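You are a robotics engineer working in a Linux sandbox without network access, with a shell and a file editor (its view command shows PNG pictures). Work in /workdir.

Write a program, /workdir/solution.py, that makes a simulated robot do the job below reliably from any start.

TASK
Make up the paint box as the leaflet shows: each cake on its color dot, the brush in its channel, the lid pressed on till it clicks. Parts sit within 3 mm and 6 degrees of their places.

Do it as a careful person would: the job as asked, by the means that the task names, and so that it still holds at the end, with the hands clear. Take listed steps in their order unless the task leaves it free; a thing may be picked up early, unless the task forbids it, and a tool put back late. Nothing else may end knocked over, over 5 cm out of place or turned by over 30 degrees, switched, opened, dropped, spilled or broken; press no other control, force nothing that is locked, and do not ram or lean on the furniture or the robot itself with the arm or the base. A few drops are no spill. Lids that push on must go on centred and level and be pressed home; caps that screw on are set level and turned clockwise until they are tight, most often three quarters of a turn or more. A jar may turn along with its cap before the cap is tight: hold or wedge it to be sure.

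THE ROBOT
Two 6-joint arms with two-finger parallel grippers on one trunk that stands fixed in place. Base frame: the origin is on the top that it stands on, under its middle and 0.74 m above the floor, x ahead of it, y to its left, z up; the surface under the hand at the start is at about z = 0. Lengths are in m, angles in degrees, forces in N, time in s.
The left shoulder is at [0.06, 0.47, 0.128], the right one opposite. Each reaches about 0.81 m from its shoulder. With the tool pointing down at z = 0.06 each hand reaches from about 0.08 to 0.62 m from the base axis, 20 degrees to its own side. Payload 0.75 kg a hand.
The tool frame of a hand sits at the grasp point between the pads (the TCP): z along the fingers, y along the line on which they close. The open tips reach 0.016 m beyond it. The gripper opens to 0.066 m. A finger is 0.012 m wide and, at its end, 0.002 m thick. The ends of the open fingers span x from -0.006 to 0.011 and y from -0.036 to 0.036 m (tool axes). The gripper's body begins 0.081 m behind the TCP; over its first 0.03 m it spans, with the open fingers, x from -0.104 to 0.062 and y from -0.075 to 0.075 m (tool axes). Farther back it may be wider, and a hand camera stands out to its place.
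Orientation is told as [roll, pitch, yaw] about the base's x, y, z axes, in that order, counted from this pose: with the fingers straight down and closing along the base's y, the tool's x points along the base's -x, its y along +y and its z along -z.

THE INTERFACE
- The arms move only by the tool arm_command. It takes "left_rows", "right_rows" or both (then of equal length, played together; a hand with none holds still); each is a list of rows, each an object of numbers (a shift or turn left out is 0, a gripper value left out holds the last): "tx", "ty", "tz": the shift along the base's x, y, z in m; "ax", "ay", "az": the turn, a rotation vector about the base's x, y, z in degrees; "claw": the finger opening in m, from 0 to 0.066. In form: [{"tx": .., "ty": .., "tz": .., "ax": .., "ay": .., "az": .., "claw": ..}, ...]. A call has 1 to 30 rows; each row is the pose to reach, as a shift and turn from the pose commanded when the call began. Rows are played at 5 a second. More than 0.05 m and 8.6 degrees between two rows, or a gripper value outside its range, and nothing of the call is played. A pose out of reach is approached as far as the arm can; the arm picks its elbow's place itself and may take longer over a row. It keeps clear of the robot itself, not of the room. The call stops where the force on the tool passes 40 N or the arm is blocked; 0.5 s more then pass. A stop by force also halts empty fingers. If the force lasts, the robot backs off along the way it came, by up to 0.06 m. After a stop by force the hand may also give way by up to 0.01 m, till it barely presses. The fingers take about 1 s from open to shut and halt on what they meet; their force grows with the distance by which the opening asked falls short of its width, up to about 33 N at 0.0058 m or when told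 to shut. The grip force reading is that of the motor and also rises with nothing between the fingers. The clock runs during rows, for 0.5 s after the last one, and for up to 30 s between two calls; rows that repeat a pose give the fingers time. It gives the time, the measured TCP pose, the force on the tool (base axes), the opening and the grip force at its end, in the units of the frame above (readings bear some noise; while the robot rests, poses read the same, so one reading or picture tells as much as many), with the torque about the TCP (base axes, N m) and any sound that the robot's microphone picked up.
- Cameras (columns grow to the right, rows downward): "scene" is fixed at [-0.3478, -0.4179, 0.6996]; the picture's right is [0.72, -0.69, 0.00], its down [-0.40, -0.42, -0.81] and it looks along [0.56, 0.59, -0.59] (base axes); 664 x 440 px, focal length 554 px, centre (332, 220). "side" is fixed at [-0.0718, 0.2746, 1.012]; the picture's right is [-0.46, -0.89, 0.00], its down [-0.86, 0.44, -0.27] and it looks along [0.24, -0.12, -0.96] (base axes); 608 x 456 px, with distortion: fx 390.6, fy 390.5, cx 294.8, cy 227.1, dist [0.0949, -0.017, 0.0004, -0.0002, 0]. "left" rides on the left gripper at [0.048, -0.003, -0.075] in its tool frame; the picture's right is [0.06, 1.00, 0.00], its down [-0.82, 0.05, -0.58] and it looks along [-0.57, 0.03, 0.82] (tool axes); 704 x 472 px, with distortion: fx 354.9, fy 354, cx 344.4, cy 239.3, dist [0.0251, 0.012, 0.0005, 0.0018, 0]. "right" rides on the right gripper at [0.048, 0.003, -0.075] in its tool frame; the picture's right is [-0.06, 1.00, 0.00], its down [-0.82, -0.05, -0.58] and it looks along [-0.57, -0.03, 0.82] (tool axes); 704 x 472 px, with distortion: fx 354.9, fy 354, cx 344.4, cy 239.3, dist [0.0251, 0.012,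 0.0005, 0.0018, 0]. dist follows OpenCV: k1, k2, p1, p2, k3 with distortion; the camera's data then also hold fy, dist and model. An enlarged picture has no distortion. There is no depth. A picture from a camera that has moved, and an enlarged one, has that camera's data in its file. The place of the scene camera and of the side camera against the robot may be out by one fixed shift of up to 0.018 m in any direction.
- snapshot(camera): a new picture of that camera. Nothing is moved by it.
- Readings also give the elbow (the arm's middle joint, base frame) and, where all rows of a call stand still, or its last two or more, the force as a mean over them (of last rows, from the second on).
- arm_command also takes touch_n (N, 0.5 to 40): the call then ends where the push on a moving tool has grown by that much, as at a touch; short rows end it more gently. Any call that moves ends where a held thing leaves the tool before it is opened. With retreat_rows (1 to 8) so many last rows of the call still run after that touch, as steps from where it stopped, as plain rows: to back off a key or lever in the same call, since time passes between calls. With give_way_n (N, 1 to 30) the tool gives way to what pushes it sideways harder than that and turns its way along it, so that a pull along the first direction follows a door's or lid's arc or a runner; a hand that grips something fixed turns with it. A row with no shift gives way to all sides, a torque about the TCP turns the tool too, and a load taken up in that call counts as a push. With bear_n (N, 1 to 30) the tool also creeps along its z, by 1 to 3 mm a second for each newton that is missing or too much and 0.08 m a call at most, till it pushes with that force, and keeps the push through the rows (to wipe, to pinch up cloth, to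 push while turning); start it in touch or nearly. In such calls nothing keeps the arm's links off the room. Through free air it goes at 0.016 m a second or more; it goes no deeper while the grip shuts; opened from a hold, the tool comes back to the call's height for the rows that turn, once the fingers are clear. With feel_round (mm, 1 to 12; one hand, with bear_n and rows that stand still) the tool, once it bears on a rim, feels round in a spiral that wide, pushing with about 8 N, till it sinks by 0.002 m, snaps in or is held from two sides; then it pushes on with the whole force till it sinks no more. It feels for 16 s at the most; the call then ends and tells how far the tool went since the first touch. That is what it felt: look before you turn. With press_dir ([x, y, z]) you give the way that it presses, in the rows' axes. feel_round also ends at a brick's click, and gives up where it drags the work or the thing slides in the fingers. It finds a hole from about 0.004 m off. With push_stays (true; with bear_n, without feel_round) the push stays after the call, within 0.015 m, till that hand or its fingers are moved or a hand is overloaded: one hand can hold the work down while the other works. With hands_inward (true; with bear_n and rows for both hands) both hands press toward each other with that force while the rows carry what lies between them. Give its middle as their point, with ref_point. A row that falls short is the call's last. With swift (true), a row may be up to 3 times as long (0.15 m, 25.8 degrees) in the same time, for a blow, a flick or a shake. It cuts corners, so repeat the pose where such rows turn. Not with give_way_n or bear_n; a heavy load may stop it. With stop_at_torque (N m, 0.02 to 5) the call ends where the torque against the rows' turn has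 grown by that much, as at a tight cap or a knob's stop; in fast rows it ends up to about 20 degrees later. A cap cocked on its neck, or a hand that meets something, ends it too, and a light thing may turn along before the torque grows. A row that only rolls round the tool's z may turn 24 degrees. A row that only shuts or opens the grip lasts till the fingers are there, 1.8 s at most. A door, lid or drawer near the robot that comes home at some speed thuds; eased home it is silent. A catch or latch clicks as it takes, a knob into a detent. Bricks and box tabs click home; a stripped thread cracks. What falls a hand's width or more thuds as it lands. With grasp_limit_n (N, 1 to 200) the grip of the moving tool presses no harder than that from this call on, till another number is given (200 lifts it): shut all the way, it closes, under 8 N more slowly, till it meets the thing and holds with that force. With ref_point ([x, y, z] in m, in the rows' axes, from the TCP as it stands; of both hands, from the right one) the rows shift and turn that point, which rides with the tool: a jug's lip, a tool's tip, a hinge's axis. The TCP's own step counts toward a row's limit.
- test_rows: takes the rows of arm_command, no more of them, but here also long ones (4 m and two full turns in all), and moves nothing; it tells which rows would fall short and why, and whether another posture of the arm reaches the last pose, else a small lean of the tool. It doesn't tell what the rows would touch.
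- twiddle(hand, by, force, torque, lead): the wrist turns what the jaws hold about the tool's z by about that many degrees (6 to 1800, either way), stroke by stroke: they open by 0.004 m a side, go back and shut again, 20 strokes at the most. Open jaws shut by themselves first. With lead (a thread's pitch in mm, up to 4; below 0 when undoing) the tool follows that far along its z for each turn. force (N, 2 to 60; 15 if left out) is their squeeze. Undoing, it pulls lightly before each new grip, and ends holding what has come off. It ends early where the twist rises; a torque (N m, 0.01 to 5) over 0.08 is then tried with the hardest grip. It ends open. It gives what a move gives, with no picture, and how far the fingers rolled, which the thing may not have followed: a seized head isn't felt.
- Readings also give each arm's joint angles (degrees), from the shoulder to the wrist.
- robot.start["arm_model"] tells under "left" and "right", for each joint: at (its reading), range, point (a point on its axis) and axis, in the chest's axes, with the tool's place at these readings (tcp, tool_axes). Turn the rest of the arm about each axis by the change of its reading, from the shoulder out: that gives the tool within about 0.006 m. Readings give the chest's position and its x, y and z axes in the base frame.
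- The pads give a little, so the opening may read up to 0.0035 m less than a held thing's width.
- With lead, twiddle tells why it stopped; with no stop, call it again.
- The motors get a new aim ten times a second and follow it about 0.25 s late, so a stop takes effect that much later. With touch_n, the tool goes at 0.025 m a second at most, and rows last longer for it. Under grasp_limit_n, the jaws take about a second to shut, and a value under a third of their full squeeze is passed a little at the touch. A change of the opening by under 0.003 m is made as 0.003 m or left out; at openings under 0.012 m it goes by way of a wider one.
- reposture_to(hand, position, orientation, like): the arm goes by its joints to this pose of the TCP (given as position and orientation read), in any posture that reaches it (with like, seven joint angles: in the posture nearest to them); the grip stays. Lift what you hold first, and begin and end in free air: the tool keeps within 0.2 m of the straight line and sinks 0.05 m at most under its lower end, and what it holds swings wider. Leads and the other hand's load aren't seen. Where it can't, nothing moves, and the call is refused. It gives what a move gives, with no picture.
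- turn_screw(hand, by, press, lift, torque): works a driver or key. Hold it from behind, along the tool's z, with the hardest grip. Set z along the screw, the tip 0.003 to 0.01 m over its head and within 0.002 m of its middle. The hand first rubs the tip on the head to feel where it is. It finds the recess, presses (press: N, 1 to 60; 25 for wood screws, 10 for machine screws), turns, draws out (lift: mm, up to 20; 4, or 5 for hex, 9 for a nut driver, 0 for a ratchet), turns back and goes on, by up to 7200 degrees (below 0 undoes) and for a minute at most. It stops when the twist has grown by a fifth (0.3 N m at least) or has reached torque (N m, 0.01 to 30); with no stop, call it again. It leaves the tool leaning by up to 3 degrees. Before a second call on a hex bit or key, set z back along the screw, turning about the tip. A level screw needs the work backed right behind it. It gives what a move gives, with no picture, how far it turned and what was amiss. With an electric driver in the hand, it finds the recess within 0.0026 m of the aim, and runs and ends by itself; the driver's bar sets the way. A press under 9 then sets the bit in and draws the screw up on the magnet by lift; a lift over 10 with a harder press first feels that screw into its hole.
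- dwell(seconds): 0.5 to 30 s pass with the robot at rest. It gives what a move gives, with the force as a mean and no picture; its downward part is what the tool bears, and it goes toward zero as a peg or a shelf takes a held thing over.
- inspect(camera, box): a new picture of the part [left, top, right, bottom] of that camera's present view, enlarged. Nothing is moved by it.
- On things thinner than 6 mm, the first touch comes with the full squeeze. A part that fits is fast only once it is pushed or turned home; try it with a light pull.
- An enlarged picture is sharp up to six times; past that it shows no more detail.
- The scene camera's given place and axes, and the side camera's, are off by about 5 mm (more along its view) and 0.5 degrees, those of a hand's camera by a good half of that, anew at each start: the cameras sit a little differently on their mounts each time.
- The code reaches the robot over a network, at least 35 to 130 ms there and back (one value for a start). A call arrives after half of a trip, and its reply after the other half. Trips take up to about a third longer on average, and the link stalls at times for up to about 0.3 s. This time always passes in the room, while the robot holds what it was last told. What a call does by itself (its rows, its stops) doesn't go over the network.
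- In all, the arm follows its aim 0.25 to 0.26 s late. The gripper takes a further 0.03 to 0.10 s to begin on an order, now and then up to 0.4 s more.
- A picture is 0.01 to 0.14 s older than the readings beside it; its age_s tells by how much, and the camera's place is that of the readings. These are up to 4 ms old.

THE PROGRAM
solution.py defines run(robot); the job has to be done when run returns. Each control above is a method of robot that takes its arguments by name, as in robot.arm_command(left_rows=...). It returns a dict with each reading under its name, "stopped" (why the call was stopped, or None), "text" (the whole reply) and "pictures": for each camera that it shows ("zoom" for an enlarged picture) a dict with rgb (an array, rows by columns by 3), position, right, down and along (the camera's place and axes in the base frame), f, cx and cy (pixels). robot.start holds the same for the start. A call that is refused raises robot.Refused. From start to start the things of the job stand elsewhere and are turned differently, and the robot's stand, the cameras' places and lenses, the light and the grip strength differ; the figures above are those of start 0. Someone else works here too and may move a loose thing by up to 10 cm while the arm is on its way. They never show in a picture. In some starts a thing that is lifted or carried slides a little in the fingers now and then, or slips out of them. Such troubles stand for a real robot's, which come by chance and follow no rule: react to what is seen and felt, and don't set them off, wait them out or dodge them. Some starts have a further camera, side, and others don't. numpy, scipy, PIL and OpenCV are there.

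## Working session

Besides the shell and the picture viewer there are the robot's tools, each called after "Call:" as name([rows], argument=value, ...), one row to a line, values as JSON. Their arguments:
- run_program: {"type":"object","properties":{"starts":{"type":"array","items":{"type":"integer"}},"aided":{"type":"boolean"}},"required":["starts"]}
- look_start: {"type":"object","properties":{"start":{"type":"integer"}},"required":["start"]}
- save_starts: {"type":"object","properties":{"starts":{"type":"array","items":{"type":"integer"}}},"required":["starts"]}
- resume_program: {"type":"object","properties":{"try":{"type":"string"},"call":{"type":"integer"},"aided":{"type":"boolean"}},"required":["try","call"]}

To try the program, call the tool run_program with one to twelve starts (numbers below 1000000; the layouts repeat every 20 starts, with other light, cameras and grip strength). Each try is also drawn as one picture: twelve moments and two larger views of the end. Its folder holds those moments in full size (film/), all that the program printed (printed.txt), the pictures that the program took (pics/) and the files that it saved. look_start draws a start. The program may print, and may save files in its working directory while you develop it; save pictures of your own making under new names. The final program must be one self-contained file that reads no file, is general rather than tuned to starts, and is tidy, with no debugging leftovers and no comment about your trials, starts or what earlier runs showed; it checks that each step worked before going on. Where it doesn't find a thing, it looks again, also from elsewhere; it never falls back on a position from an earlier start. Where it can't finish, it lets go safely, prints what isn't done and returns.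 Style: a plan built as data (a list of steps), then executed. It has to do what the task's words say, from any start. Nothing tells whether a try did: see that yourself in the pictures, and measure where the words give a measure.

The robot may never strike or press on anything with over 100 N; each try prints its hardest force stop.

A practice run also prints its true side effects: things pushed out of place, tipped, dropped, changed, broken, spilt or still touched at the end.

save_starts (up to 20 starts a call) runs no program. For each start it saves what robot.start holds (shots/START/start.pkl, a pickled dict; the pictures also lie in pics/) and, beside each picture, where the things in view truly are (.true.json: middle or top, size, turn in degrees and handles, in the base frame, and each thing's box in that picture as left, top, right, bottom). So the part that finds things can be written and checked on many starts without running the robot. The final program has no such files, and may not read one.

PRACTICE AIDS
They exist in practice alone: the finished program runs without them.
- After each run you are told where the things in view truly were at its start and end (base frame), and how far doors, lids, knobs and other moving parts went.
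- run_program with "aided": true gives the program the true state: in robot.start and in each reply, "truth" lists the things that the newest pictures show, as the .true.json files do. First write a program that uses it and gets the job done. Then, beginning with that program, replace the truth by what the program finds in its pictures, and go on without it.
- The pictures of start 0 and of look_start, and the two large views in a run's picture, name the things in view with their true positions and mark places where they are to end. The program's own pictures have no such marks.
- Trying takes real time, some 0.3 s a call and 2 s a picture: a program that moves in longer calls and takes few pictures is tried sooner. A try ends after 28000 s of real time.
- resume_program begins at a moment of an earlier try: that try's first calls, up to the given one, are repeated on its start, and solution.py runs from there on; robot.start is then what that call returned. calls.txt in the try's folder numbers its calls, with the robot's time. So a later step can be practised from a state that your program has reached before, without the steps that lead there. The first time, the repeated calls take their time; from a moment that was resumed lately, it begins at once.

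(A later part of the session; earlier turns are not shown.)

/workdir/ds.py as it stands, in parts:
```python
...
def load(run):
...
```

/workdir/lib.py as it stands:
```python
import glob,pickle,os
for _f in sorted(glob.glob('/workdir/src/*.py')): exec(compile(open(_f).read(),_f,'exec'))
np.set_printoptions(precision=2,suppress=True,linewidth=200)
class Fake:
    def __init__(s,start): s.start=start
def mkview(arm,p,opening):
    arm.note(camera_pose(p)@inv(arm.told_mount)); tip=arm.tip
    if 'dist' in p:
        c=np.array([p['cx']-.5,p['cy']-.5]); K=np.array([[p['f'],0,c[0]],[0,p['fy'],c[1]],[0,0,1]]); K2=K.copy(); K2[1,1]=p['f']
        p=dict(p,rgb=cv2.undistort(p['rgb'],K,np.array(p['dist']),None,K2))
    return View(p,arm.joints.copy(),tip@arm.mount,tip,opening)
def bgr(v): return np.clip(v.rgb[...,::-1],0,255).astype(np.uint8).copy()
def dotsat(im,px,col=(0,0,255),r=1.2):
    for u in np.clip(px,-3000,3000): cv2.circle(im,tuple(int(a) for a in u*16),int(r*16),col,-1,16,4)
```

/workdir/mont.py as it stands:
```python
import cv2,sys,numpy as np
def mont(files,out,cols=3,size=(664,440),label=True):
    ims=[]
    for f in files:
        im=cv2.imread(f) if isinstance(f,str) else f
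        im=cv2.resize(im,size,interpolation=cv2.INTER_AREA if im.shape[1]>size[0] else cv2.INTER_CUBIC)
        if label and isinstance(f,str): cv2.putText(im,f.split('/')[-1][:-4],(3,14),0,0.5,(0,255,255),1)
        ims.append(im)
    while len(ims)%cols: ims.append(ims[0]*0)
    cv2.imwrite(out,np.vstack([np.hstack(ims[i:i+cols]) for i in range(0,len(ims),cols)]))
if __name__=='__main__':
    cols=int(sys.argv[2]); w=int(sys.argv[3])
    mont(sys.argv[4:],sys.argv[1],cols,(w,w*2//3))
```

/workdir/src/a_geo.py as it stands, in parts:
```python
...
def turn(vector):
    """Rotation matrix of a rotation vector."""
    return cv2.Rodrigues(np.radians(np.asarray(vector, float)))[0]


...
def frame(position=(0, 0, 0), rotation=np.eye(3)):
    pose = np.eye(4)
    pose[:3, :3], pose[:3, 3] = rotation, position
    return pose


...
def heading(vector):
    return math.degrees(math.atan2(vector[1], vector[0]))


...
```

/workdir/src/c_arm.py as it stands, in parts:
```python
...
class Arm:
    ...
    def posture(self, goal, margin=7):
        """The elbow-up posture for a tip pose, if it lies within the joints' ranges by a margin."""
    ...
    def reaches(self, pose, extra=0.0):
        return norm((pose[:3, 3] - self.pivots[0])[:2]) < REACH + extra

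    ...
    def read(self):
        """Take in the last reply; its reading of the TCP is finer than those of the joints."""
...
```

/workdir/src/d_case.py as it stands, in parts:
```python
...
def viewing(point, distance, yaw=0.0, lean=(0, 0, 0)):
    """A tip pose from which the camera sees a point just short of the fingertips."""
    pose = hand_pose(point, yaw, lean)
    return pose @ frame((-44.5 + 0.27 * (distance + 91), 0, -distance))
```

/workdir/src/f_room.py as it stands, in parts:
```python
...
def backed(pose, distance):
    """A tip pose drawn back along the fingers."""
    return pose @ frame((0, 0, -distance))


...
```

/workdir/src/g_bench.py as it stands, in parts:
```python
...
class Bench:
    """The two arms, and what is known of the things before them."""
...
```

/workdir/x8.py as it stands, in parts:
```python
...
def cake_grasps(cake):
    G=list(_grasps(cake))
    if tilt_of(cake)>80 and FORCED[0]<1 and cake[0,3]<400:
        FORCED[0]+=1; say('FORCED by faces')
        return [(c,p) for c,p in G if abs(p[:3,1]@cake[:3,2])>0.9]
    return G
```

View /tmp/m.png

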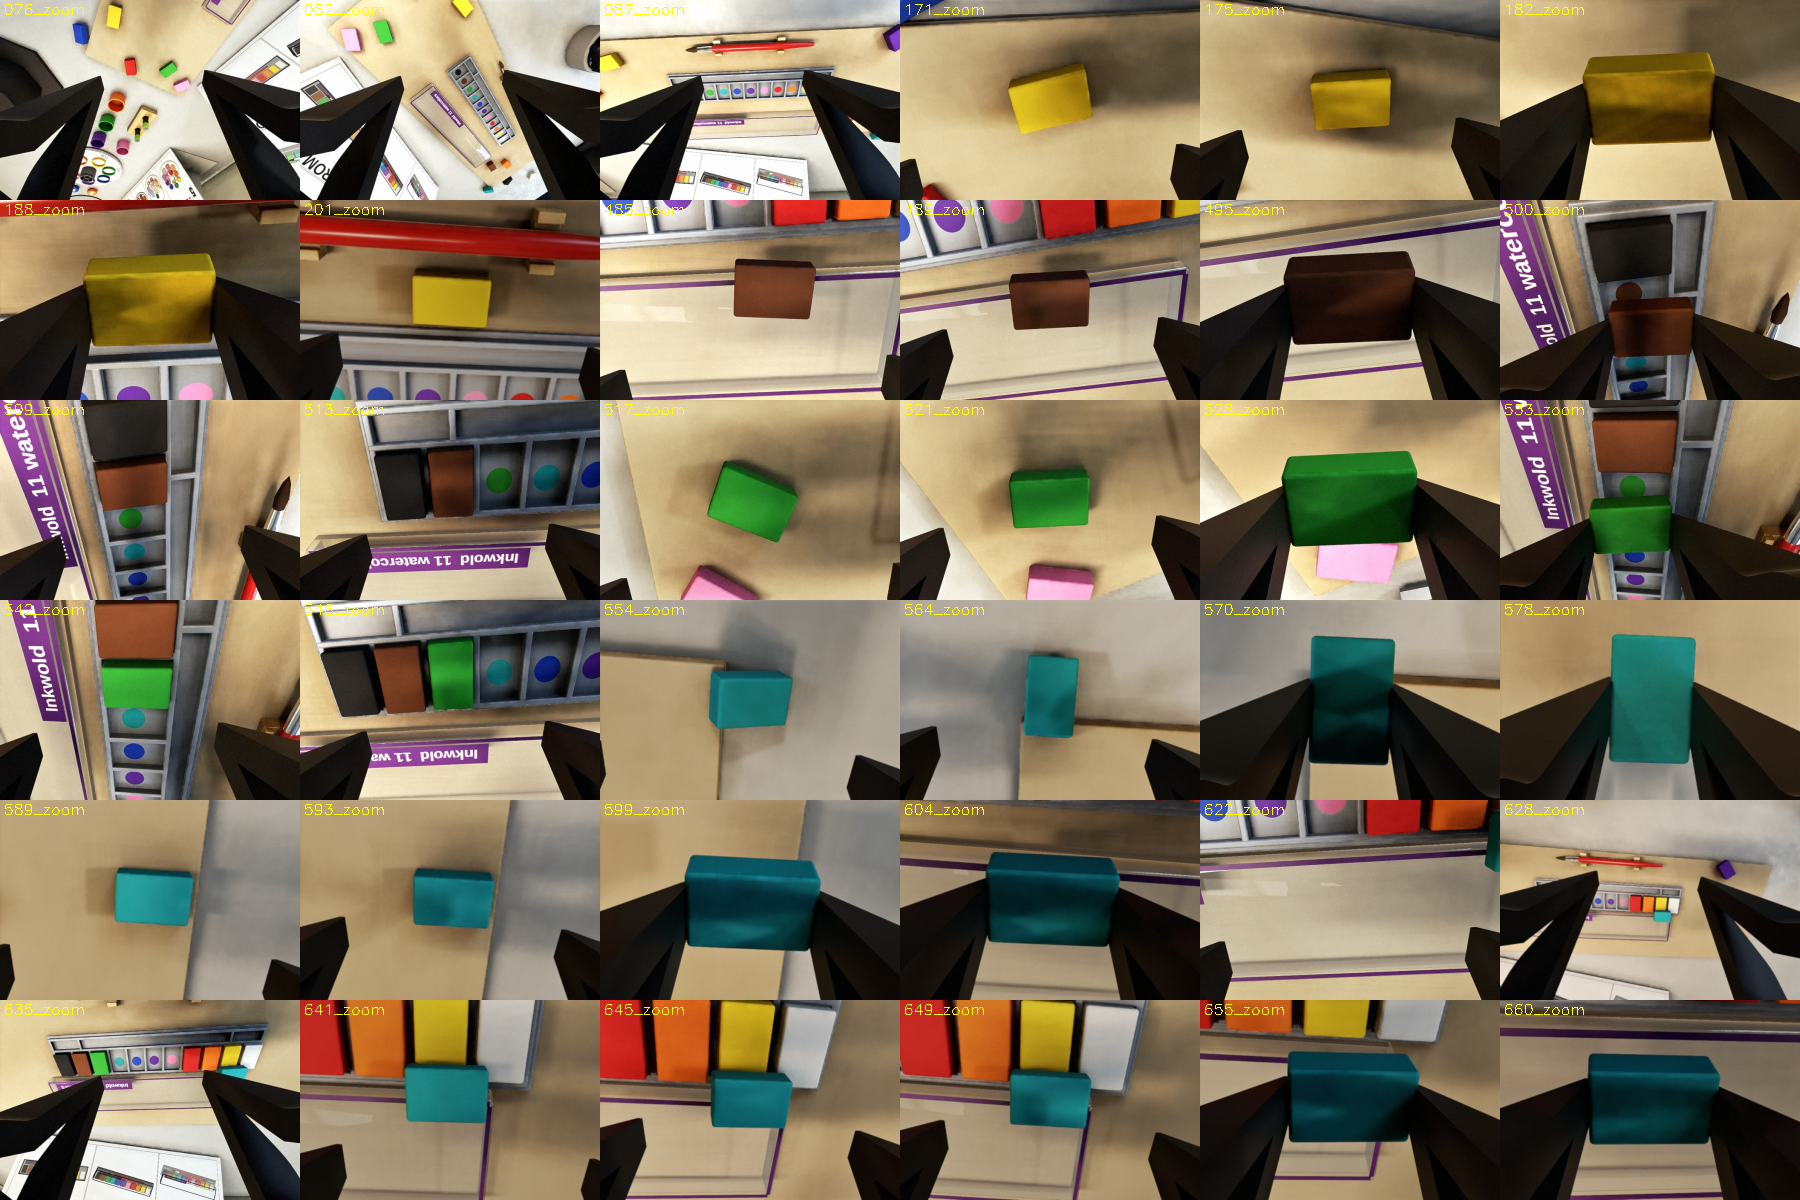

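View /tmp/m2.png

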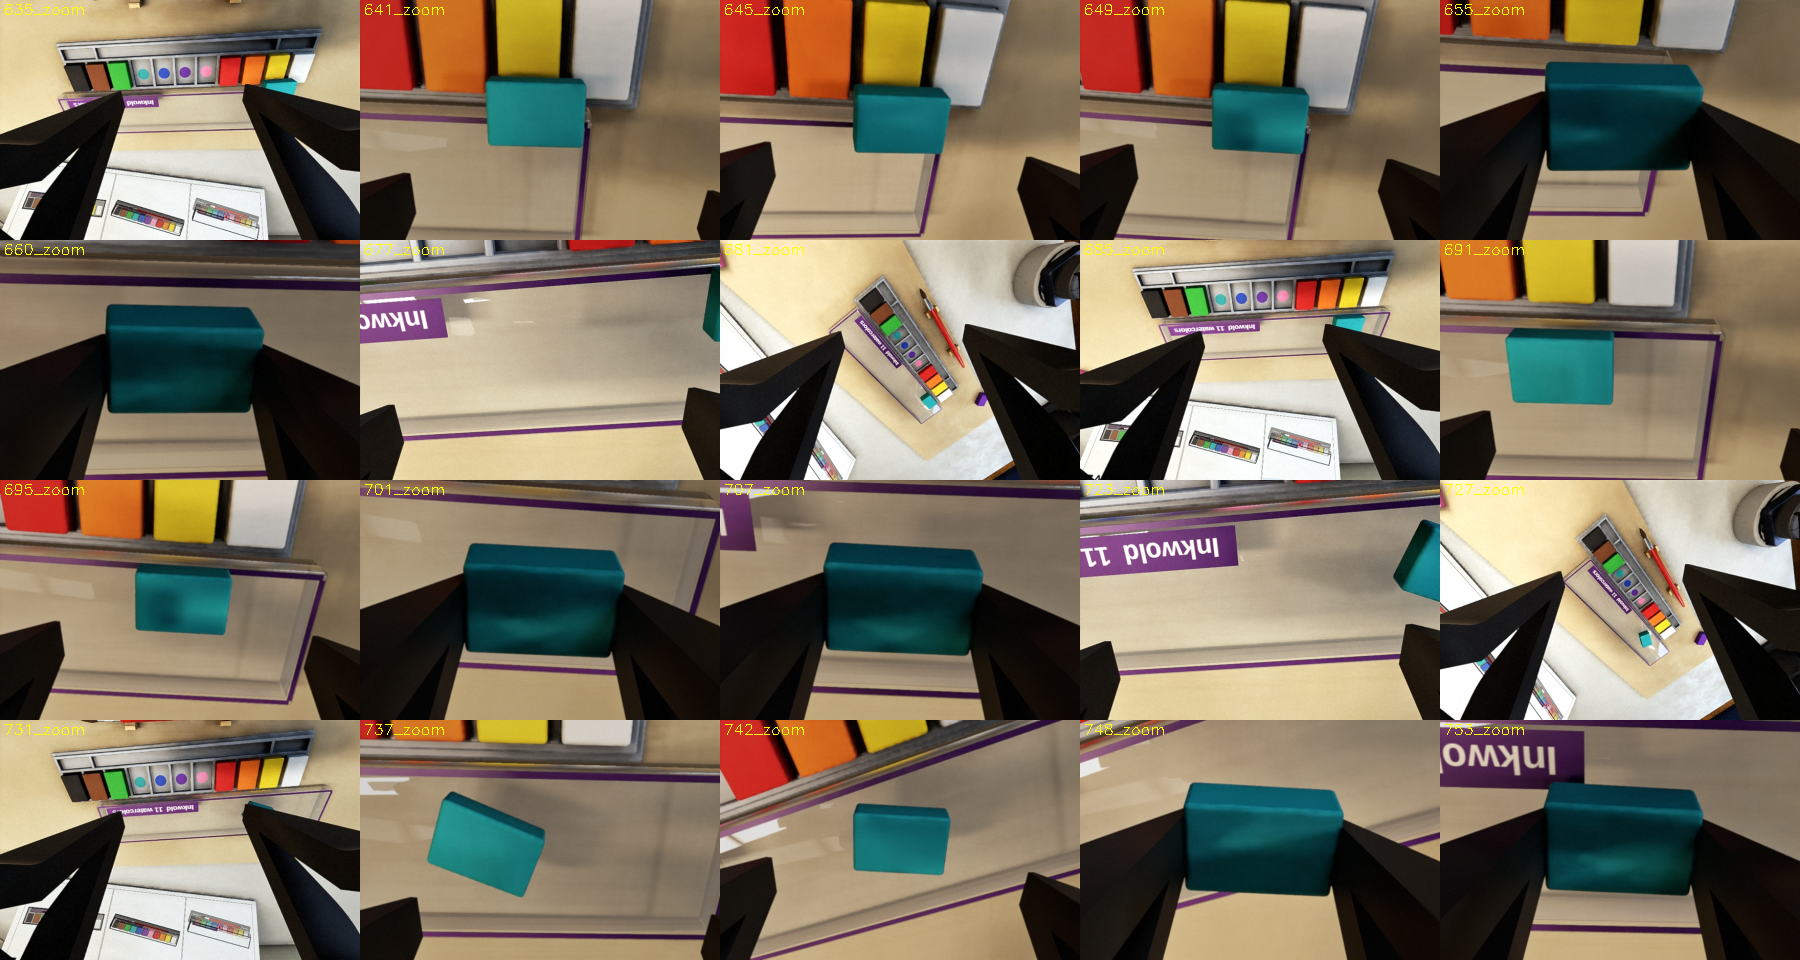

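```bash
cd /workdir && cat > t15.py <<'EOF'
exec(open('ds.py').read())
import re
R=[];D=[]
for run in sorted(glob.glob('runs/030_*')+glob.glob('runs/03[578]_*')):
    d=pickle.load(open(run+'/log.pkl','rb'))
    for m in d['moves']:
        if 'hold' in m['k'] or m['cut']: continue
        ask=m['tip0'][2,3]-m['want'][2,3]
        if ask>3.5 and not m['k'].get('touching'): R.append((ask,m['tip1'][2,3]-m['want'][2,3],run,m['n']))
    D+=[float(l.split()[-1][:-1]) for l in open(run+'/log.txt') if '  down [' in l]
A=np.array([r[:2] for r in R]); print(len(A),'short pct',np.percentile(A[:,1],(0,1,50,95,99,99.9,100)))
print(sorted(R,key=lambda r:-r[1])[:5])
print('set down end',len(D),np.percentile(D,(0,50,95,100)))
EOF
python3 t15.py
cat > t16.py <<'EOF'
exec(open('ds.py').read())
d,arms=load('runs/035_start134')
st=d['log'][79]['state']
b=Bench.__new__(Bench); b.arms=arms; b.case,b.board,b.parts=st['case'],st['board'],st['parts']; b.cakes={}; b.filled={}; b.held=None; b.in_the_way=[]
for a in arms.values(): a.permits=lambda *x,**k:True
arm=arms['left']
print('rows x, cols y', list(range(-120,121,40)))
for x in (100,130,160,180,200):
    row=[]
    for y in range(-120,121,40):
        place=np.array([x,y,6.5]); 
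        V=[viewing(place, 75, yaw, lean) for yaw in range(-150, 181, 30) for lean in ((0, 0, 0), Y * -15, Y * -25, Y * 15, X * 15, X * -15)]
        v=sum(arm.posture(p) is not None for p in V[::3])
        ok=0
        for yaw in (0,45,90,135):
            cake=frame(place,turn(Z*yaw))
            ok+=any(arm.posture(g) is not None and arm.posture(backed(g,38)) is not None for c,g in sorted(cake_grasps(cake),key=lambda e:e[0])[::4])
        row.append('%3.0f:%s v%2d g%d'%(heading(place-arm.pivots[0]),'R' if arm.reaches(frame(place)) else '-',v,ok))
    print(x,' | '.join(row),flush=True)
EOF
timeout 550 python3 t16.py; grep -n "reaches(" src/*.py; sed -n '/^def viewing/,/^$/p;/^def hand_pose/,/^$/p' src/*.py
```

```text
1452 short pct [-3.97 -2.8   0.04  2.43  4.76  7.23  9.09]
[(np.float64(9.85816621891777), np.float64(9.093606237795594), 'runs/030_start78', 539), (np.float64(9.991757699367763), np.float64(7.252339989317576), 'runs/038_start166', 743), (np.float64(8.063617985064237), np.float64(7.205306352227886), 'runs/030_start73', 823), (np.float64(8.81618704364449), np.float64(7.152509570225249), 'runs/030_start70', 518), (np.float64(9.69776087484815), np.float64(6.584520452411798), 'runs/030_start72', 778)]
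set down end 196 [-1.27  0.37  2.02  3.12]
rows x, cols y [-120, -80, -40, 0, 40, 80, 120]
100 -86:- v 0 g2 | -86:R v 0 g4 | -85:R v 0 g4 | -85:R v 0 g4 | -85:R v 0 g4 | -84:R v 0 g4 | -83:R v11 g4
130 -83:- v 0 g2 | -83:R v 0 g4 | -82:R v 0 g4 | -81:R v 3 g4 | -81:R v12 g4 | -80:R v11 g4 | -79:R v11 g4
160 -80:- v 0 g4 | -80:R v 0 g4 | -79:R v12 g4 | -78:R v11 g4 | -77:R v11 g4 | -76:R v11 g4 | -74:R v11 g4
180 -78:- v 0 g4 | -78:R v 0 g4 | -77:R v12 g4 | -76:R v11 g4 | -74:R v11 g4 | -73:R v14 g4 | -71:R v23 g4
200 -77:- v 0 g4 | -76:- v 0 g4 | -75:R v12 g4 | -73:R v11 g4 | -72:R v23 g4 | -70:R v23 g4 | -68:R v23 g4
src/c_arm.py:120:    def reaches(self, pose, extra=0.0):
src/h_cakes.py:89:    within_reach = arm is bench.by_nearness(seat[:3, 3])[0] or arm.reaches(seat, -25)
src/h_cakes.py:108:        if arm.reaches(spot) and not arm.reaches(spot, 260 - REACH):
src/h_cakes.py:112:                spots.append((9 / room + min(stretch / 60, 2) + 2 * (not taker.reaches(spot))
src/h_cakes.py:212:        bench.use(taker if taker.reaches(cake) else bench.by_nearness(cake[:3, 3])[0])
def hand_pose(position, yaw=0.0, lean=(0, 0, 0)):
    """A tip pose with the fingers down, turned by `yaw` and then leant."""
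    return frame(position, turn(lean) @ turn(Z * yaw) @ DOWN)

def viewing(point, distance, yaw=0.0, lean=(0, 0, 0)):
    """A tip pose from which the camera sees a point just short of the fingertips."""
    pose = hand_pose(point, yaw, lean)
    return pose @ frame((-44.5 + 0.27 * (distance + 91), 0, -distance))
```

```bash
cd /workdir && ls && wc -l src/*.py && cat src/g_bench.py src/h_cakes.py
```

```text
an.py
base.py
build.py
cal.pkl
cal.py
det_base.pkl
det_new.pkl
det_wb.pkl
det_wbref.pkl
dev.py
ds.py
ed.py
final.py
kin.pkl
kin.py
kin2.py
lib.py
mkresume.py
mkseen.py
mont.py
old
pics
plot.py
runs
shots
solution.py
src
start0
summ.py
t.py
t10.py
t11.py
t12.py
t13.py
t14.py
t15.py
t16.py
t2.py
t3.py
t4.py
t5.py
t6.py
t7.py
t8.py
t9.py
tints.pkl
v
x1.py
x2.py
x3.py
x4.py
x5.py
x6.py
x7.py
x8.py
x9.py
   114 src/a_geo.py
   193 src/b_view.py
   294 src/c_arm.py
   207 src/d_case.py
   242 src/e_cakes.py
    78 src/ee_long.py
   124 src/f_room.py
   299 src/g_bench.py
   239 src/h_cakes.py
   109 src/i_brush.py
    96 src/j_lid.py
   100 src/k_plan.py
  2095 total
# ------------------------------------------------------------------ the bench

# How the kit is laid out on its board: this tells where to look first and what to keep clear of.
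LAID_OUT = {"case": frame((-25, 0, BOARD / 2)), "brush": frame((-95, 0, 17.0)), "lid": frame((66, 0, 21.5))}
RESTS, REST_HALF = [frame((-95, y, 10.5)) for y in (-45, 45)], np.array([11.0, 5.0, 6.0])
TO_LID_MIDDLE = frame(-Z * LID_HALF[2])
AREA = np.array([*itertools.product(range(-240, 181, 20), range(-440, 441, 20), [5.0])])    # where cakes may lie


class Bench:
    """The two arms, and what is known of the things before them."""

    def __init__(self, robot):
        self.arms = {name: Arm(robot, name) for name in ("left", "right")}
        self.active = None          # the arm that is at work
        self.held = None            # the name of the part in its fingers, and its pose in the tip frame
        self.case = self.board = None
        self.parts = {}             # brush and lid: their poses
        self.cakes = {}             # the loose cakes' poses, by colour
        self.sightings = {}         # the patches in which they were last seen
        self.misread = []           # colours and places that turned out not to be cakes
        self.filled = {}            # the seated cakes' poses in the case, by colour
        self.shut = False           # whether the lid has clicked
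        self.unseen = np.ones(len(AREA))
        self.open_views = {}        # for each arm, a whole picture with the fingers open

    # -- the room

    def part(self, name):
        return self.parts.get(name, self.board @ LAID_OUT[name])

    def note(self, name, pose):
        (self.cakes if name in COLOURS else self.parts)[name] = pose

    def boxes(self, *without):
        """Everything that the hand has to keep clear of, as poses and half sizes.

        The leaflet's foot is taken to be as near as it can be: behind the board, and behind the cake that is sought.
        """
        board = self.board
        sought = [self.cakes[name] for name in without if name in self.cakes and not self.held]
        foot = max([130, *((inv(board) @ cake)[0, 3] + 16 for cake in sought)])
        boxes = {
            "table": (frame((0, 0, -500)), np.array([2000, 2000, 500.0])),
            "board": (board, BOARD_HALF),
            "leaflet": (board @ frame((foot, 0, -BOARD / 2), turn(Y * 26.5)) @ frame((200, 0, 0)),
                        np.array([200, 900, 400.0])),
            "clutter": (board @ frame((0, -640, 0)), np.array([300, 260, 52.0])),
            "case": (self.case, np.r_[WALL_HALF + 1, RIM]),
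            "lid": (self.part("lid") @ TO_LID_MIDDLE, LID_HALF),
            "brush": (self.part("brush"), BRUSH_HALF),
            **{number: (board @ rest, REST_HALF) for number, rest in enumerate(RESTS)},
            **{name: (frame(arm.pivots[0] * (1, 1, 0)), np.array([90, 90, 50.0])) for name, arm in self.arms.items()},
            **{colour: (pose, CAKE_HALF) for colour, pose in self.cakes.items()},
            **{colour: (self.case @ pose, CAKE_HALF) for colour, pose in self.filled.items()},
        }
        return [box for name, box in boxes.items() if name not in without]

    def floors_at(self, place):
        """The heights at which a cake may rest near a place, the highest last."""
        if box_distance(place[None], self.case, np.r_[CASE_HALF, 99])[0] < 15:
            return np.array([0, FLOOR, RIM, FLOOR + 2 * CAKE_HALF[2]]) + BOARD
        if box_distance(place[None], self.part("lid"), LID_HALF + Z * 99)[0] < 15:
            return np.array([0, BOARD, BOARD + 2 * LID_HALF[2]])
        return np.array([0, BOARD])

    def by_nearness(self, place):
        """Both arms, the one nearer to a place first."""
        return sorted(self.arms.values(), key=lambda arm: norm((place - arm.pivots[0])[:2]))

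    def park(self, arm):
        goal = hand_pose((230, arm.side * 370, 200))
        if self.board is None:
            arm.go(goal)
        else:
            travel(arm, goal, self.boxes(), claw=WIDE)

    def use(self, arm):
        """Give this arm the bench to itself."""
        if self.active is not arm:
            for other in self.arms.values():
                if other is not arm:
                    self.park(other)
            self.active = arm
        return arm

    def view_from(self, arm, pose, points=None, margin=0.0):
        travel(self.use(arm), pose, self.boxes(), hold=2, claw=WIDE)
        return arm.look(points, margin)

    def overviews(self, place):
        """Views of a place from above, then of its surroundings, by either arm."""
        for shift in (0 * X, X * 60, X * -60, Y * 90, Y * -90):
            for arm in map(self.use, self.by_nearness(place)):
                poses = (viewing(place + shift, distance, 0, Y * lean + X * -arm.side * roll)
                         for distance in (130, 170) for lean in (0, -10, -20, 15) for roll in (0, 15))
                for pose in poses:
                    if clearance([pose], WIDE, self.boxes()) > 8 and arm.allows(pose):
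                        yield self.view_from(arm, pose)
                        break

    # -- the case, the brush and the lid

    def calibrate(self, name):
        """Find the case, and fit the arm's kinematics and its camera's seat to pictures of it."""
        arm = self.use(self.arms[name])
        side = arm.side
        for x, y in ((250, 130), (210, 60), (290, 180), (170, 150)):
            arm.go(hand_pose((x, side * y, 190)), hold=2)
            views = [arm.look()]
            if dots := find_dots(views[0]):
                break
        else:
            raise Trouble("the case wasn't found")
        case = case_from_dots(views[0], dots)
        target = np.array([case[0, 3] + 7, side * np.clip(side * case[1, 3] + 40, 50, 120), 12])
        for distance, yaw, lean, shift in (
                (70, 0, (0, 0, 0), 0), (80, 80, (0, 0, 0), -20), (130, 0, (0, 14, 0), 10),
                (110, -45, (0, -14, 0), 10), (120, -90, (-20, 0, 0), 0), (110, -90, (12, 0, 0), 40),
                (50, -90, (0, 0, 0), 40)):
            goal = viewing(target + Y * side * shift, distance, side * yaw, np.multiply(lean, (side, 1, 1)))
            if arm.posture(goal) is not None:
                arm.go(goal, hold=2)
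                views.append(arm.look())
        fingers = fit_fingers(arm, views)
        case, error = fit_arm(arm, views, case)
        say(arm.name, "calibrated", fingers, error)
        if fingers < 0.5 or error > 1.5:
            raise Trouble(f"the {arm.name} arm's pictures of the case don't agree")
        if self.case is None:
            self.case, self.board = case, case @ inv(LAID_OUT["case"])
        arm.base, arm.balance = self.case @ inv(case) @ arm.base, colour_balance(views, case)
        self.open_views[name] = views[0]

    def screens(self):
        """The loose things that may hide some of the case."""
        return [(self.part("brush"), BRUSH_HALF + 1), *((pose, CAKE_HALF + 1) for pose in self.cakes.values())]

    def follow_case(self, view, others=()):
        """Bring the case's pose up to date from a view; it slides easily."""
        case, share = fit_case(view, self.case, self.filled, [*others, *self.screens()])
        say("  case", gap(case, self.case), share)
        if share < 0.55:
            raise Trouble("the case isn't where it was")
        self.case = case

    def find_case(self):
        """Look at the whole case from above.  Returns that view."""
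        for view in self.overviews(self.case[:3, 3]):
            case, share = fit_case(view, self.case, self.filled, self.screens())
            if share < 0.8:
                case, share = best_fit([(case, share), spot_case(view, self.filled)])
            say("  find case", gap(case, self.case), share)
            if share > 0.6:
                self.case = case
                return view
        raise Trouble("the case wasn't found")

    def find_part(self, name):
        """Look for the brush or the lid.  Returns the view in which it was found."""
        for count, view in enumerate(self.overviews(self.part(name)[:3, 3])):
            pose, share = {"brush": spot_brush, "lid": spot_lid}[name](view)
            say("  find", name, None if pose is None else gap(pose, np.eye(4)), share)
            if share > max(0.8 - 0.05 * count, 0.6) and abs(pose[2, 1]) < 0.2:
                self.parts[name] = pose
                return view
        raise Trouble(f"the {name} wasn't found")

    # -- looking for cakes

    def scan(self, view):
        """Note the loose cakes that a view shows."""
        for colour in set(COLOURS) - set(self.filled):
            for blob in find_blobs(view, colour):
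                x, y, _ = carry(inv(self.board), blob.place)
                if -280 < x < 215 and abs(y) < 560:
                    on_case = box_distance(blob.place[None], self.case, np.r_[CASE_HALF, 99])[0] < 0
                    misses = sum(colour == other and norm(blob.place - place) < 15 for other, place in self.misread)
                    blob.merit = self.fit_with(blob, colour)[1] + min(blob.sharpness, 15) / 60 - 0.4 * misses \
                        - 0.3 * (on_case and colour == "white") - max(abs(y) - 380, 0) / 400
                    if blob.merit > (self.sightings[colour].merit if colour in self.sightings else 0.6):
                        self.sightings[colour], self.cakes[colour] = blob, blob.pose

    def sweep(self, arm, interest):
        """Views of an arm's half of the bench, each covering as much of interest as there is left."""
        cells = carry(self.board, AREA)
        poses = [hand_pose((x, self.board[1, 3] + arm.side * y, 205), arm.side * yaw, Y * lean)
                 for x, y, yaw, lean in itertools.product(range(190, 400, 40), range(60, 420, 70),
                                                          (0, 60, -60, 120, -120), (0, 15))]
        local = np.array([carry(inv(pose), cells) for pose in poses])
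        view = self.open_views[arm.name]
        sights = view.shows(carry(view.tip, local.reshape(-1, 3)), 28).reshape(len(poses), -1)
        sights &= norm(local - arm.mount[:3, 3], axis=2) < 400
        interest = interest * (arm.side * AREA[:, 1] > -40)
        for _ in poses:
            gains = sights @ interest
            best = gains.argmax()
            if gains[best] < 1:
                return
            if clearance([poses[best]], WIDE, self.boxes()) > 10 and self.use(arm).allows(poses[best]):
                yield self.view_from(arm, poses[best])
                interest = interest * (1 - 0.9 * sights[best])
                self.unseen *= 1 - 0.9 * sights[best]
            sights[best] = False

    def survey(self, name):
        on_board = np.exp(-(box_distance(AREA, np.eye(4), BOARD_HALF).clip(0) / 50) ** 2)
        for view in itertools.islice(self.sweep(self.arms[name], on_board), 4):
            self.scan(view)

    def search(self, colour, near=None):
        """Look round till the cake shows: near a place, where no picture has been yet, then anywhere."""
        self.forget(colour)
        arms, rounds = list(self.arms.values()), [(self.unseen, 3), (np.ones(len(AREA)), 7)]
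        if near is not None:
            arms = self.by_nearness(near)
            distances = norm((carry(self.board, AREA) - near)[:, :2], axis=1)
            rounds.insert(0, (4 * np.exp(-(distances / 80) ** 2), 3))
        for (interest, count), arm in itertools.product(rounds, arms):
            for view in itertools.islice(self.sweep(arm, interest), count):
                self.scan(view)
                if colour in self.cakes:
                    return
        self.misread.clear()
        raise Trouble(f"the {colour} cake wasn't found")

    def forget(self, colour):
        self.sightings.pop(colour, None)
        self.cakes.pop(colour, None)

    def see_cake(self, arm, colour, earlier, known=False):
        """Fit the cake to a fresh close picture, together with earlier patches that still hold."""
        place = self.cakes[colour][:3, 3]
        view = arm.look(place, 42)
        for height, trim in ((BOARD + 4, 1), (place[2], DOT_RADIUS + 0.5), (BOARD + 22, DOT_RADIUS + 0.5)):
            blobs = [blob for blob in find_blobs(view, colour, height, trim) if norm((blob.place - place)[:2]) < 40]
            if blobs:
                break
        nearest = min(blobs, key=lambda blob: norm(blob.place - place), default=None)
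        fits = [(None, 0.0)]
        for blob in [blob for blob in blobs if norm(blob.place - nearest.place) < 12]:
            fits.append(self.fit_with(blob, colour, earlier))
        if known and best_fit(fits)[1] < 0.6:
            fits += [self.fit_with(blob, colour, earlier) for blob in blob_by_edges(view, self.cakes[colour], colour)]
        blob, score = best_fit(fits)
        say("  see", colour, blob and blob.pose[:3, 3], "tilt", blob and tilt_of(blob.pose), "score", [fit[1] for fit in fits[1:]])
        if score < 0.5:
            return None
        self.cakes[colour] = blob.pose
        return blob

    def fit_with(self, blob, colour, earlier=()):
        """Give a patch its cake's pose, with the help of earlier patches if they agree.  Returns it and the score."""
        floors = self.floors_at(blob.place)
        fit = fit_cake([*earlier, blob], colour, floors)
        blob.pose, score = best_fit([fit, fit_cake([blob], colour, floors)]) if earlier and fit[1] < 0.65 else fit
        return blob, score

    def in_case(self, view):
        """A view with the camera's pose told in the case's frame."""
        view = copy.copy(view)
        view.eye = inv(self.case) @ view.eye
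        return view

    def check_seat(self, colour, at_hand=True):
        """Look at a well along the case and across it.  Returns whether its cake lies flat in it."""
        arm, views = self.active, []
        self.filled.pop(colour, None)
        for bearing in (-90 * arm.side, 0):
            seat = self.case @ well(colour)
            self.cakes[colour] = seat
            if views or not at_hand:
                poses = [((yaw / 30) ** 2 + (lean / 20) ** 2,
                          viewing(seat[:3, 3], 45, bearing + yaw, X * -arm.side * lean))
                         for yaw in (0, 30, -30, 180) for lean in (0, 12, 24)]
                travel(arm, best_pose(arm, poses, WIDE, self.boxes(), room=8), self.boxes(), hold=2, claw=WIDE)
            view = arm.look(seat[:3, 3] - X * 7, 48)
            self.follow_case(view, [(seat, CAKE_HALF + 2)])
            views.append(self.in_case(view))
        others = [(pose, CAKE_HALF) for pose in self.filled.values()]
        fits = []
        for x, y in itertools.product((0, -1, 1), repeat=2):
            tilt = turn(np.array([14 * y, -9 * x, 0]) / (1 + abs(x * y)))       # flat, or caught on a wall
            guess = well(colour) @ frame((2 * x, 2 * y, 2.5 * bool(x or y)), tilt)
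            fits.append(track(views, lambda v, p: cake_top_edges(v, p, colour, others), guess,
                              [1, 1, 1, 2, 2, 1.5], (2, 1.2, 0.7, 0.5), 4))
        pose, share = best_fit(fits)
        off = gap(pose, well(colour))
        say("  SEATED?", colour, off, share)
        if share < (0.55 if any(top_is_tinted(view, pose, colour) for view in views) else 0.85):
            self.forget(colour)
            raise Trouble(f"the {colour} cake isn't seen at its well")
        self.cakes[colour] = self.case @ pose
        if np.abs(off[:3]).max() < 1.5 and tilt_of(pose) < 6.5:
            self.forget(colour)
            self.filled[colour] = frame(well(colour)[:3, 3] + off[:3] * (1, 1, 0), turn(Z * off[5]))
        return colour in self.filled


# ------------------------------------------------------------------ placing the cakes

CARRY = 52.0            # height of the fingertips while a part is carried
SQUEEZE = 25            # N
TILT = (12.0, 8.0)      # of a cake as it goes into its well: about its length and about its width
INSET = 2.6             # of its low corner from the well's walls


def take(bench, name, grasp, width, spare, squeeze=SQUEEZE):
    """Come down on a part and close the fingers.  Returns the tip's pose as they closed."""
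    arm = bench.active
    for rise in (0, 2, 4):
        arm.go(moved(grasp, Z * 15), claw=width + spare)
        arm.settle(grasp, 1.8)
        arm.lower(moved(grasp, Z * rise))
        arm.settle(grasp, 1.5, tries=2)
        say("  grasp off", gap(grasp, arm.tip), "lean", lean_of(grasp), "reach", norm((grasp[:3, 3] - arm.pivots[0])[:2]))
        if arm.off(grasp)[2] > -2.4:
            break
        arm.go(moved(grasp, Z * 32))
    tip = arm.tip
    opening = arm.grip(0, grasp_limit_n=squeeze)
    say("  held", opening)
    if not width - 4 < opening < width + 2.5:
        arm.grip(width + spare)
        raise Trouble(f"the fingers closed to {opening:.0f} mm on the {name}")
    return tip


def study_cake(bench, colour):
    """Look closely at a cake.  Returns a grasp for it, with the hand drawn back from there."""
    arm, place = bench.active, bench.cakes[colour][:3, 3]
    choices = [((yaw / 180) ** 2 + (norm(lean) / 15) ** 2, viewing(place, 75, yaw, lean))
               for yaw in range(-150, 181, 30) for lean in ((0, 0, 0), Y * -15, Y * -25, Y * 15, X * 15, X * -15)]
    travel(arm, best_pose(arm, choices, WIDE, bench.boxes(colour), room=10), bench.boxes(), hold=2, claw=WIDE)
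    blob = bench.see_cake(arm, colour, [bench.sightings.pop(colour)] if colour in bench.sightings else [])
    if blob is None:
        bench.misread.append((colour, place))
    for _ in range(3):
        if blob is None:
            bench.search(colour, place)
            raise Trouble(f"the {colour} cake wasn't at its place any more")
        cake, grasp = bench.cakes[colour], approach_cake(bench, colour)
        blob = bench.see_cake(arm, colour, [blob], known=True)
        fresh = bench.cakes[colour]
        if blob is not None and alike(cake, fresh, 4, 8):
            return fresh @ frame(rotation=np.diag(np.sign(np.diag(cake[:3, :3].T @ fresh[:3, :3])))) @ inv(cake) @ grasp
    raise Trouble(f"the pictures of the {colour} cake don't agree")


def approach_cake(bench, colour):
    """Choose a grasp for a cake and go to just short of it."""
    arm, cake = bench.active, bench.cakes[colour]
    present = arm.tip
    choices = [(cost + (norm(gap(pose, present)[3:]) / 400) ** 2, pose) for cost, pose in cake_grasps(cake)]
    grasp = best_pose(arm, choices, lambda pose: 2 * CAKE_HALF[np.abs(pose[:3, 1] @ cake[:3, :3]).argmax()] + 11,
                      bench.boxes(colour), (0, 15, 38), room=2.5)
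    travel(arm, backed(grasp, 38), bench.boxes(), hold=2)
    return grasp


def lift_cake(bench, colour, grasp):
    arm, cake = bench.active, bench.cakes[colour]
    axis = np.abs(grasp[:3, 1] @ cake[:3, :3]).argmax()
    grip = inv(take(bench, f"{colour} cake", grasp, 2 * CAKE_HALF[axis], 11)) @ cake
    bench.held = colour, moved(grip, -Y * grip[1, 3], spin_onto(grip[:3, axis], Y * np.sign(grip[1, axis])))
    arm.go(backed(grasp, 12), moved(backed(grasp, 25), Z * max(CARRY - 20 - grasp[2, 3], 10)))
    check_grip(bench)


def check_grip(bench, view=None):
    """See how the held cake sits between the fingers."""
    arm, (colour, grip) = bench.active, bench.held
    found, share = held_cake(view or arm.look(carry(arm.tip, grip[:3, 3]), 26), colour, grip)
    say("  grip", found[:3, 3], gap(found, grip), share)
    if arm.opening < 9 or share < 0.35:
        raise Trouble(f"the {colour} cake isn't seen between the fingers")
    bench.held = colour, found


def seat_pose(bench):
    """The tip pose that has the held cake seated in its well; None if this arm or grip won't do."""
    arm, (colour, grip) = bench.active, bench.held
    seat = bench.case @ well(colour)
    tips = [seat @ frame(rotation=np.diag(flip)) @ inv(grip)
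            for flip in ((1, 1, 1), (-1, -1, 1), (1, -1, -1), (-1, 1, -1))]
    tip = max(tips, key=lambda tip: -2 * tip[2, 2] + arm.side * tip[1, 0])
    lowest = carry(inv(bench.case) @ tip, [(-5, 0, 0), (5, 0, 0)])[:, 2].min()
    within_reach = arm is bench.by_nearness(seat[:3, 3])[0] or arm.reaches(seat, -25)
    if within_reach and abs(grip[1, 0]) > 0.998 and lean_of(tip) < 20 and RIM - 0.5 < lowest < RIM + 5:
        return tip
    return None


def set_down(bench):
    """Lay the held cake on a free part of the board, near the arm that is to seat it."""
    arm, (colour, grip) = bench.active, bench.held
    taker = bench.by_nearness((bench.case @ well(colour))[:3, 3])[0]
    things = bench.boxes(colour, "table", "board")
    outline = np.array([*itertools.product((-23, -11, 0, 11, 23), (-10, 0, 10), (-6, 6))])
    alike_part = {"red": (bench.part("brush"), BRUSH_HALF + 14),
                  "purple": (bench.part("lid") @ frame(LABEL), np.r_[LABEL_HALF, 0] + 20)}
    things += [alike_part[colour]] if colour in alike_part else []
    by_ends = abs(grip[1, 0]) > 0.9 and abs(grip[2, 2]) > 0.9
    spots = []
    for x, y, yaw in itertools.product(range(-90, 91, 4), range(-280, 281, 10), (0, 90)):
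        spot = bench.board @ frame((x, y, BOARD / 2 + CAKE_HALF[2]), turn(Z * yaw))
        if arm.reaches(spot) and not arm.reaches(spot, 260 - REACH):
            room = min(box_distance(carry(spot, outline), *box).min() for box in things)
            stretch = max(0, *(norm((spot[:3, 3] - each.pivots[0])[:2]) - 480 for each in (arm, taker)))
            if room > (3 if by_ends else 20):
                spots.append((9 / room + min(stretch / 60, 2) + 2 * (not taker.reaches(spot))
                              + norm(gap(spot, arm.tip)[:2]) / 900, spot))
    chosen, choices = [], []
    for cost, spot in sorted(spots, key=lambda each: each[0]):
        if len(chosen) < 5 and all(norm(gap(spot, other)[:2]) > 40 for other in chosen):
            chosen.append(spot)
            choices += [(cost + extra, tip) for extra, tip in layings(spot, grip)]
    boxes = bench.boxes(colour)
    tip = best_pose(arm, choices, arm.opening + 11, boxes, (0, 20, 38), room=2)
    say("  set down", (tip @ grip)[:3, 3], "lean", lean_of(tip), "tilt", tilt_of(tip @ grip))
    travel(arm, moved(tip, Z * 36), boxes, carry(grip, SIGNS * CAKE_HALF))
    arm.go(moved(tip, Z * 22), hold=2)
    check_grip(bench)
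    arm.lower(moved(tip, Z * -0.5))
    say("  down", arm.off(tip))
    let_go(bench, 11)
    arm.go(backed(tip, 15), backed(tip, 40))


def let_go(bench, spare):
    """Open the fingers, and note where that leaves the held part."""
    arm, (name, grip) = bench.active, bench.held
    bench.note(name, arm.tip @ grip)
    bench.held = None
    arm.grip(arm.opening + spare)


def seat_cake(bench):
    """Dip one corner of the held cake into its well, slide it home against the walls and let go."""
    arm, (colour, grip) = bench.active, bench.held
    seat = well(colour)
    drift = gap(bench.case, bench.board @ LAID_OUT["case"])
    toward = np.array([1 if drift[0] < -2 else -1, arm.side])
    low = np.r_[toward, -1] * CAKE_HALF
    tilt = turn(Y * toward[0] * TILT[1]) @ turn(X * -toward[1] * TILT[0])

    def dipped(inset, height):
        """The tip pose with the cake's low corner so far inside the well's corner and over the rim."""
        corner = np.r_[seat[:2, 3] + toward * (WELL_HALF - inset), RIM + height]
        return bench.case @ frame(corner, tilt) @ frame(-low) @ inv(bench.case @ seat) @ level

    def state():
        """The low corner's two insets and its height."""
        corner = carry(inv(bench.case) @ arm.tip, point)
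        return np.r_[WELL_HALF - toward * (corner[:2] - seat[:2, 3]), corner[2] - RIM]

    level = seat_pose(bench)
    travel(arm, dipped(INSET, 30), bench.boxes(colour), carry(grip, SIGNS * CAKE_HALF))
    for _ in range(3):
        arm.go(dipped(INSET, 15), hold=2)
        view = arm.look(carry(bench.case, seat[:3, 3] - X * 7), 48)
        check_grip(bench, view)
        bench.follow_case(view, [(view.tip @ bench.held[1], CAKE_HALF)])
        level = seat_pose(bench)
        if level is None:
            return
        point = carry(inv(level) @ bench.case @ seat, low)
        say("  hover", toward, state())
        arm.settle(dipped(INSET, 0), 1.5, point, 2)
        arm.inch(dipped(INSET, 4), point)
        arm.settle(dipped(INSET, 0), 0.9, point)
        say("  near", state())
        for depth in (3.4, 4, 5.5):
            arm.inch(dipped(INSET, -depth), point, touching=True, rows=3)
            say("  dipped", state(), arm.reply[arm.name + "_wrist_force"])
            if state()[2] < -2:
                break
        if state()[2] < -2 and slide(arm, dipped, lambda: state()[:2], point, 0.3):
            let_go(bench, 5.5)
            arm.go(moved(arm.tip, Z * 14))
            arm.go(dipped(INSET, 32), hold=2, claw=WIDE)
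            return
        arm.go(moved(arm.tip, Z * 12), dipped(INSET, 28))


def slide(arm, pose_at, gaps, point, enough):
    """Slide a held part sideways till two gaps read closed, leading by more wherever it lags."""
    beyond = np.full(2, 0.8 - enough)
    for _ in range(5):
        arm.inch(pose_at(-beyond, 0), point, sink=False, touching=True)
        say("  slid", gaps(), arm.reply[arm.name + "_wrist_force"])
        if gaps().max() < enough:
            return True
        beyond = np.where(gaps() < enough, 0.2 - gaps(), beyond + np.minimum(gaps() - enough, 1.5))
    return False


def place_cake(bench, colour):
    """Bring a cake into its well, by way of the board if it needs another grip or the other arm."""
    seat = bench.case @ well(colour)
    taker = bench.by_nearness(seat[:3, 3])[0]
    for _ in range(6):
        if colour not in bench.filled and colour not in bench.cakes:
            bench.search(colour)
        if colour in bench.cakes and alike(bench.cakes[colour], seat, 8, 25):
            bench.use(taker)
            bench.check_seat(colour, at_hand=False)
        if colour in bench.filled:
            return
        cake = bench.cakes[colour]
        bench.use(taker if taker.reaches(cake) else bench.by_nearness(cake[:3, 3])[0])
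        say(colour, bench.active.name, cake[:3, 3])
        grasp = study_cake(bench, colour)
        for _ in range(3):
            lift_cake(bench, colour, grasp)
            if seat_pose(bench) is not None:
                seat_cake(bench)
            if bench.held:
                set_down(bench)
                break
            if bench.check_seat(colour):
                return
            grasp = approach_cake(bench, colour)
    raise Trouble(f"the {colour} cake won't go into its well")


def check_cakes(bench):
    """See from above that every cake is still in its well, and put right any that isn't."""
    view = bench.find_case()
    for colour in [colour for colour in bench.filled if not shows_cake(bench.in_case(view), colour, bench.filled)]:
        say("  doubt", colour)
        bench.cakes[colour] = bench.case @ bench.filled.pop(colour)
    bench.scan(view)
    heights = {colour: pose[2, 3] for colour, pose in bench.cakes.items()}
    for colour in sorted(COLOURS, key=lambda colour: -heights.get(colour, 0)):     # one may lie on another
        place_cake(bench, colour)
```

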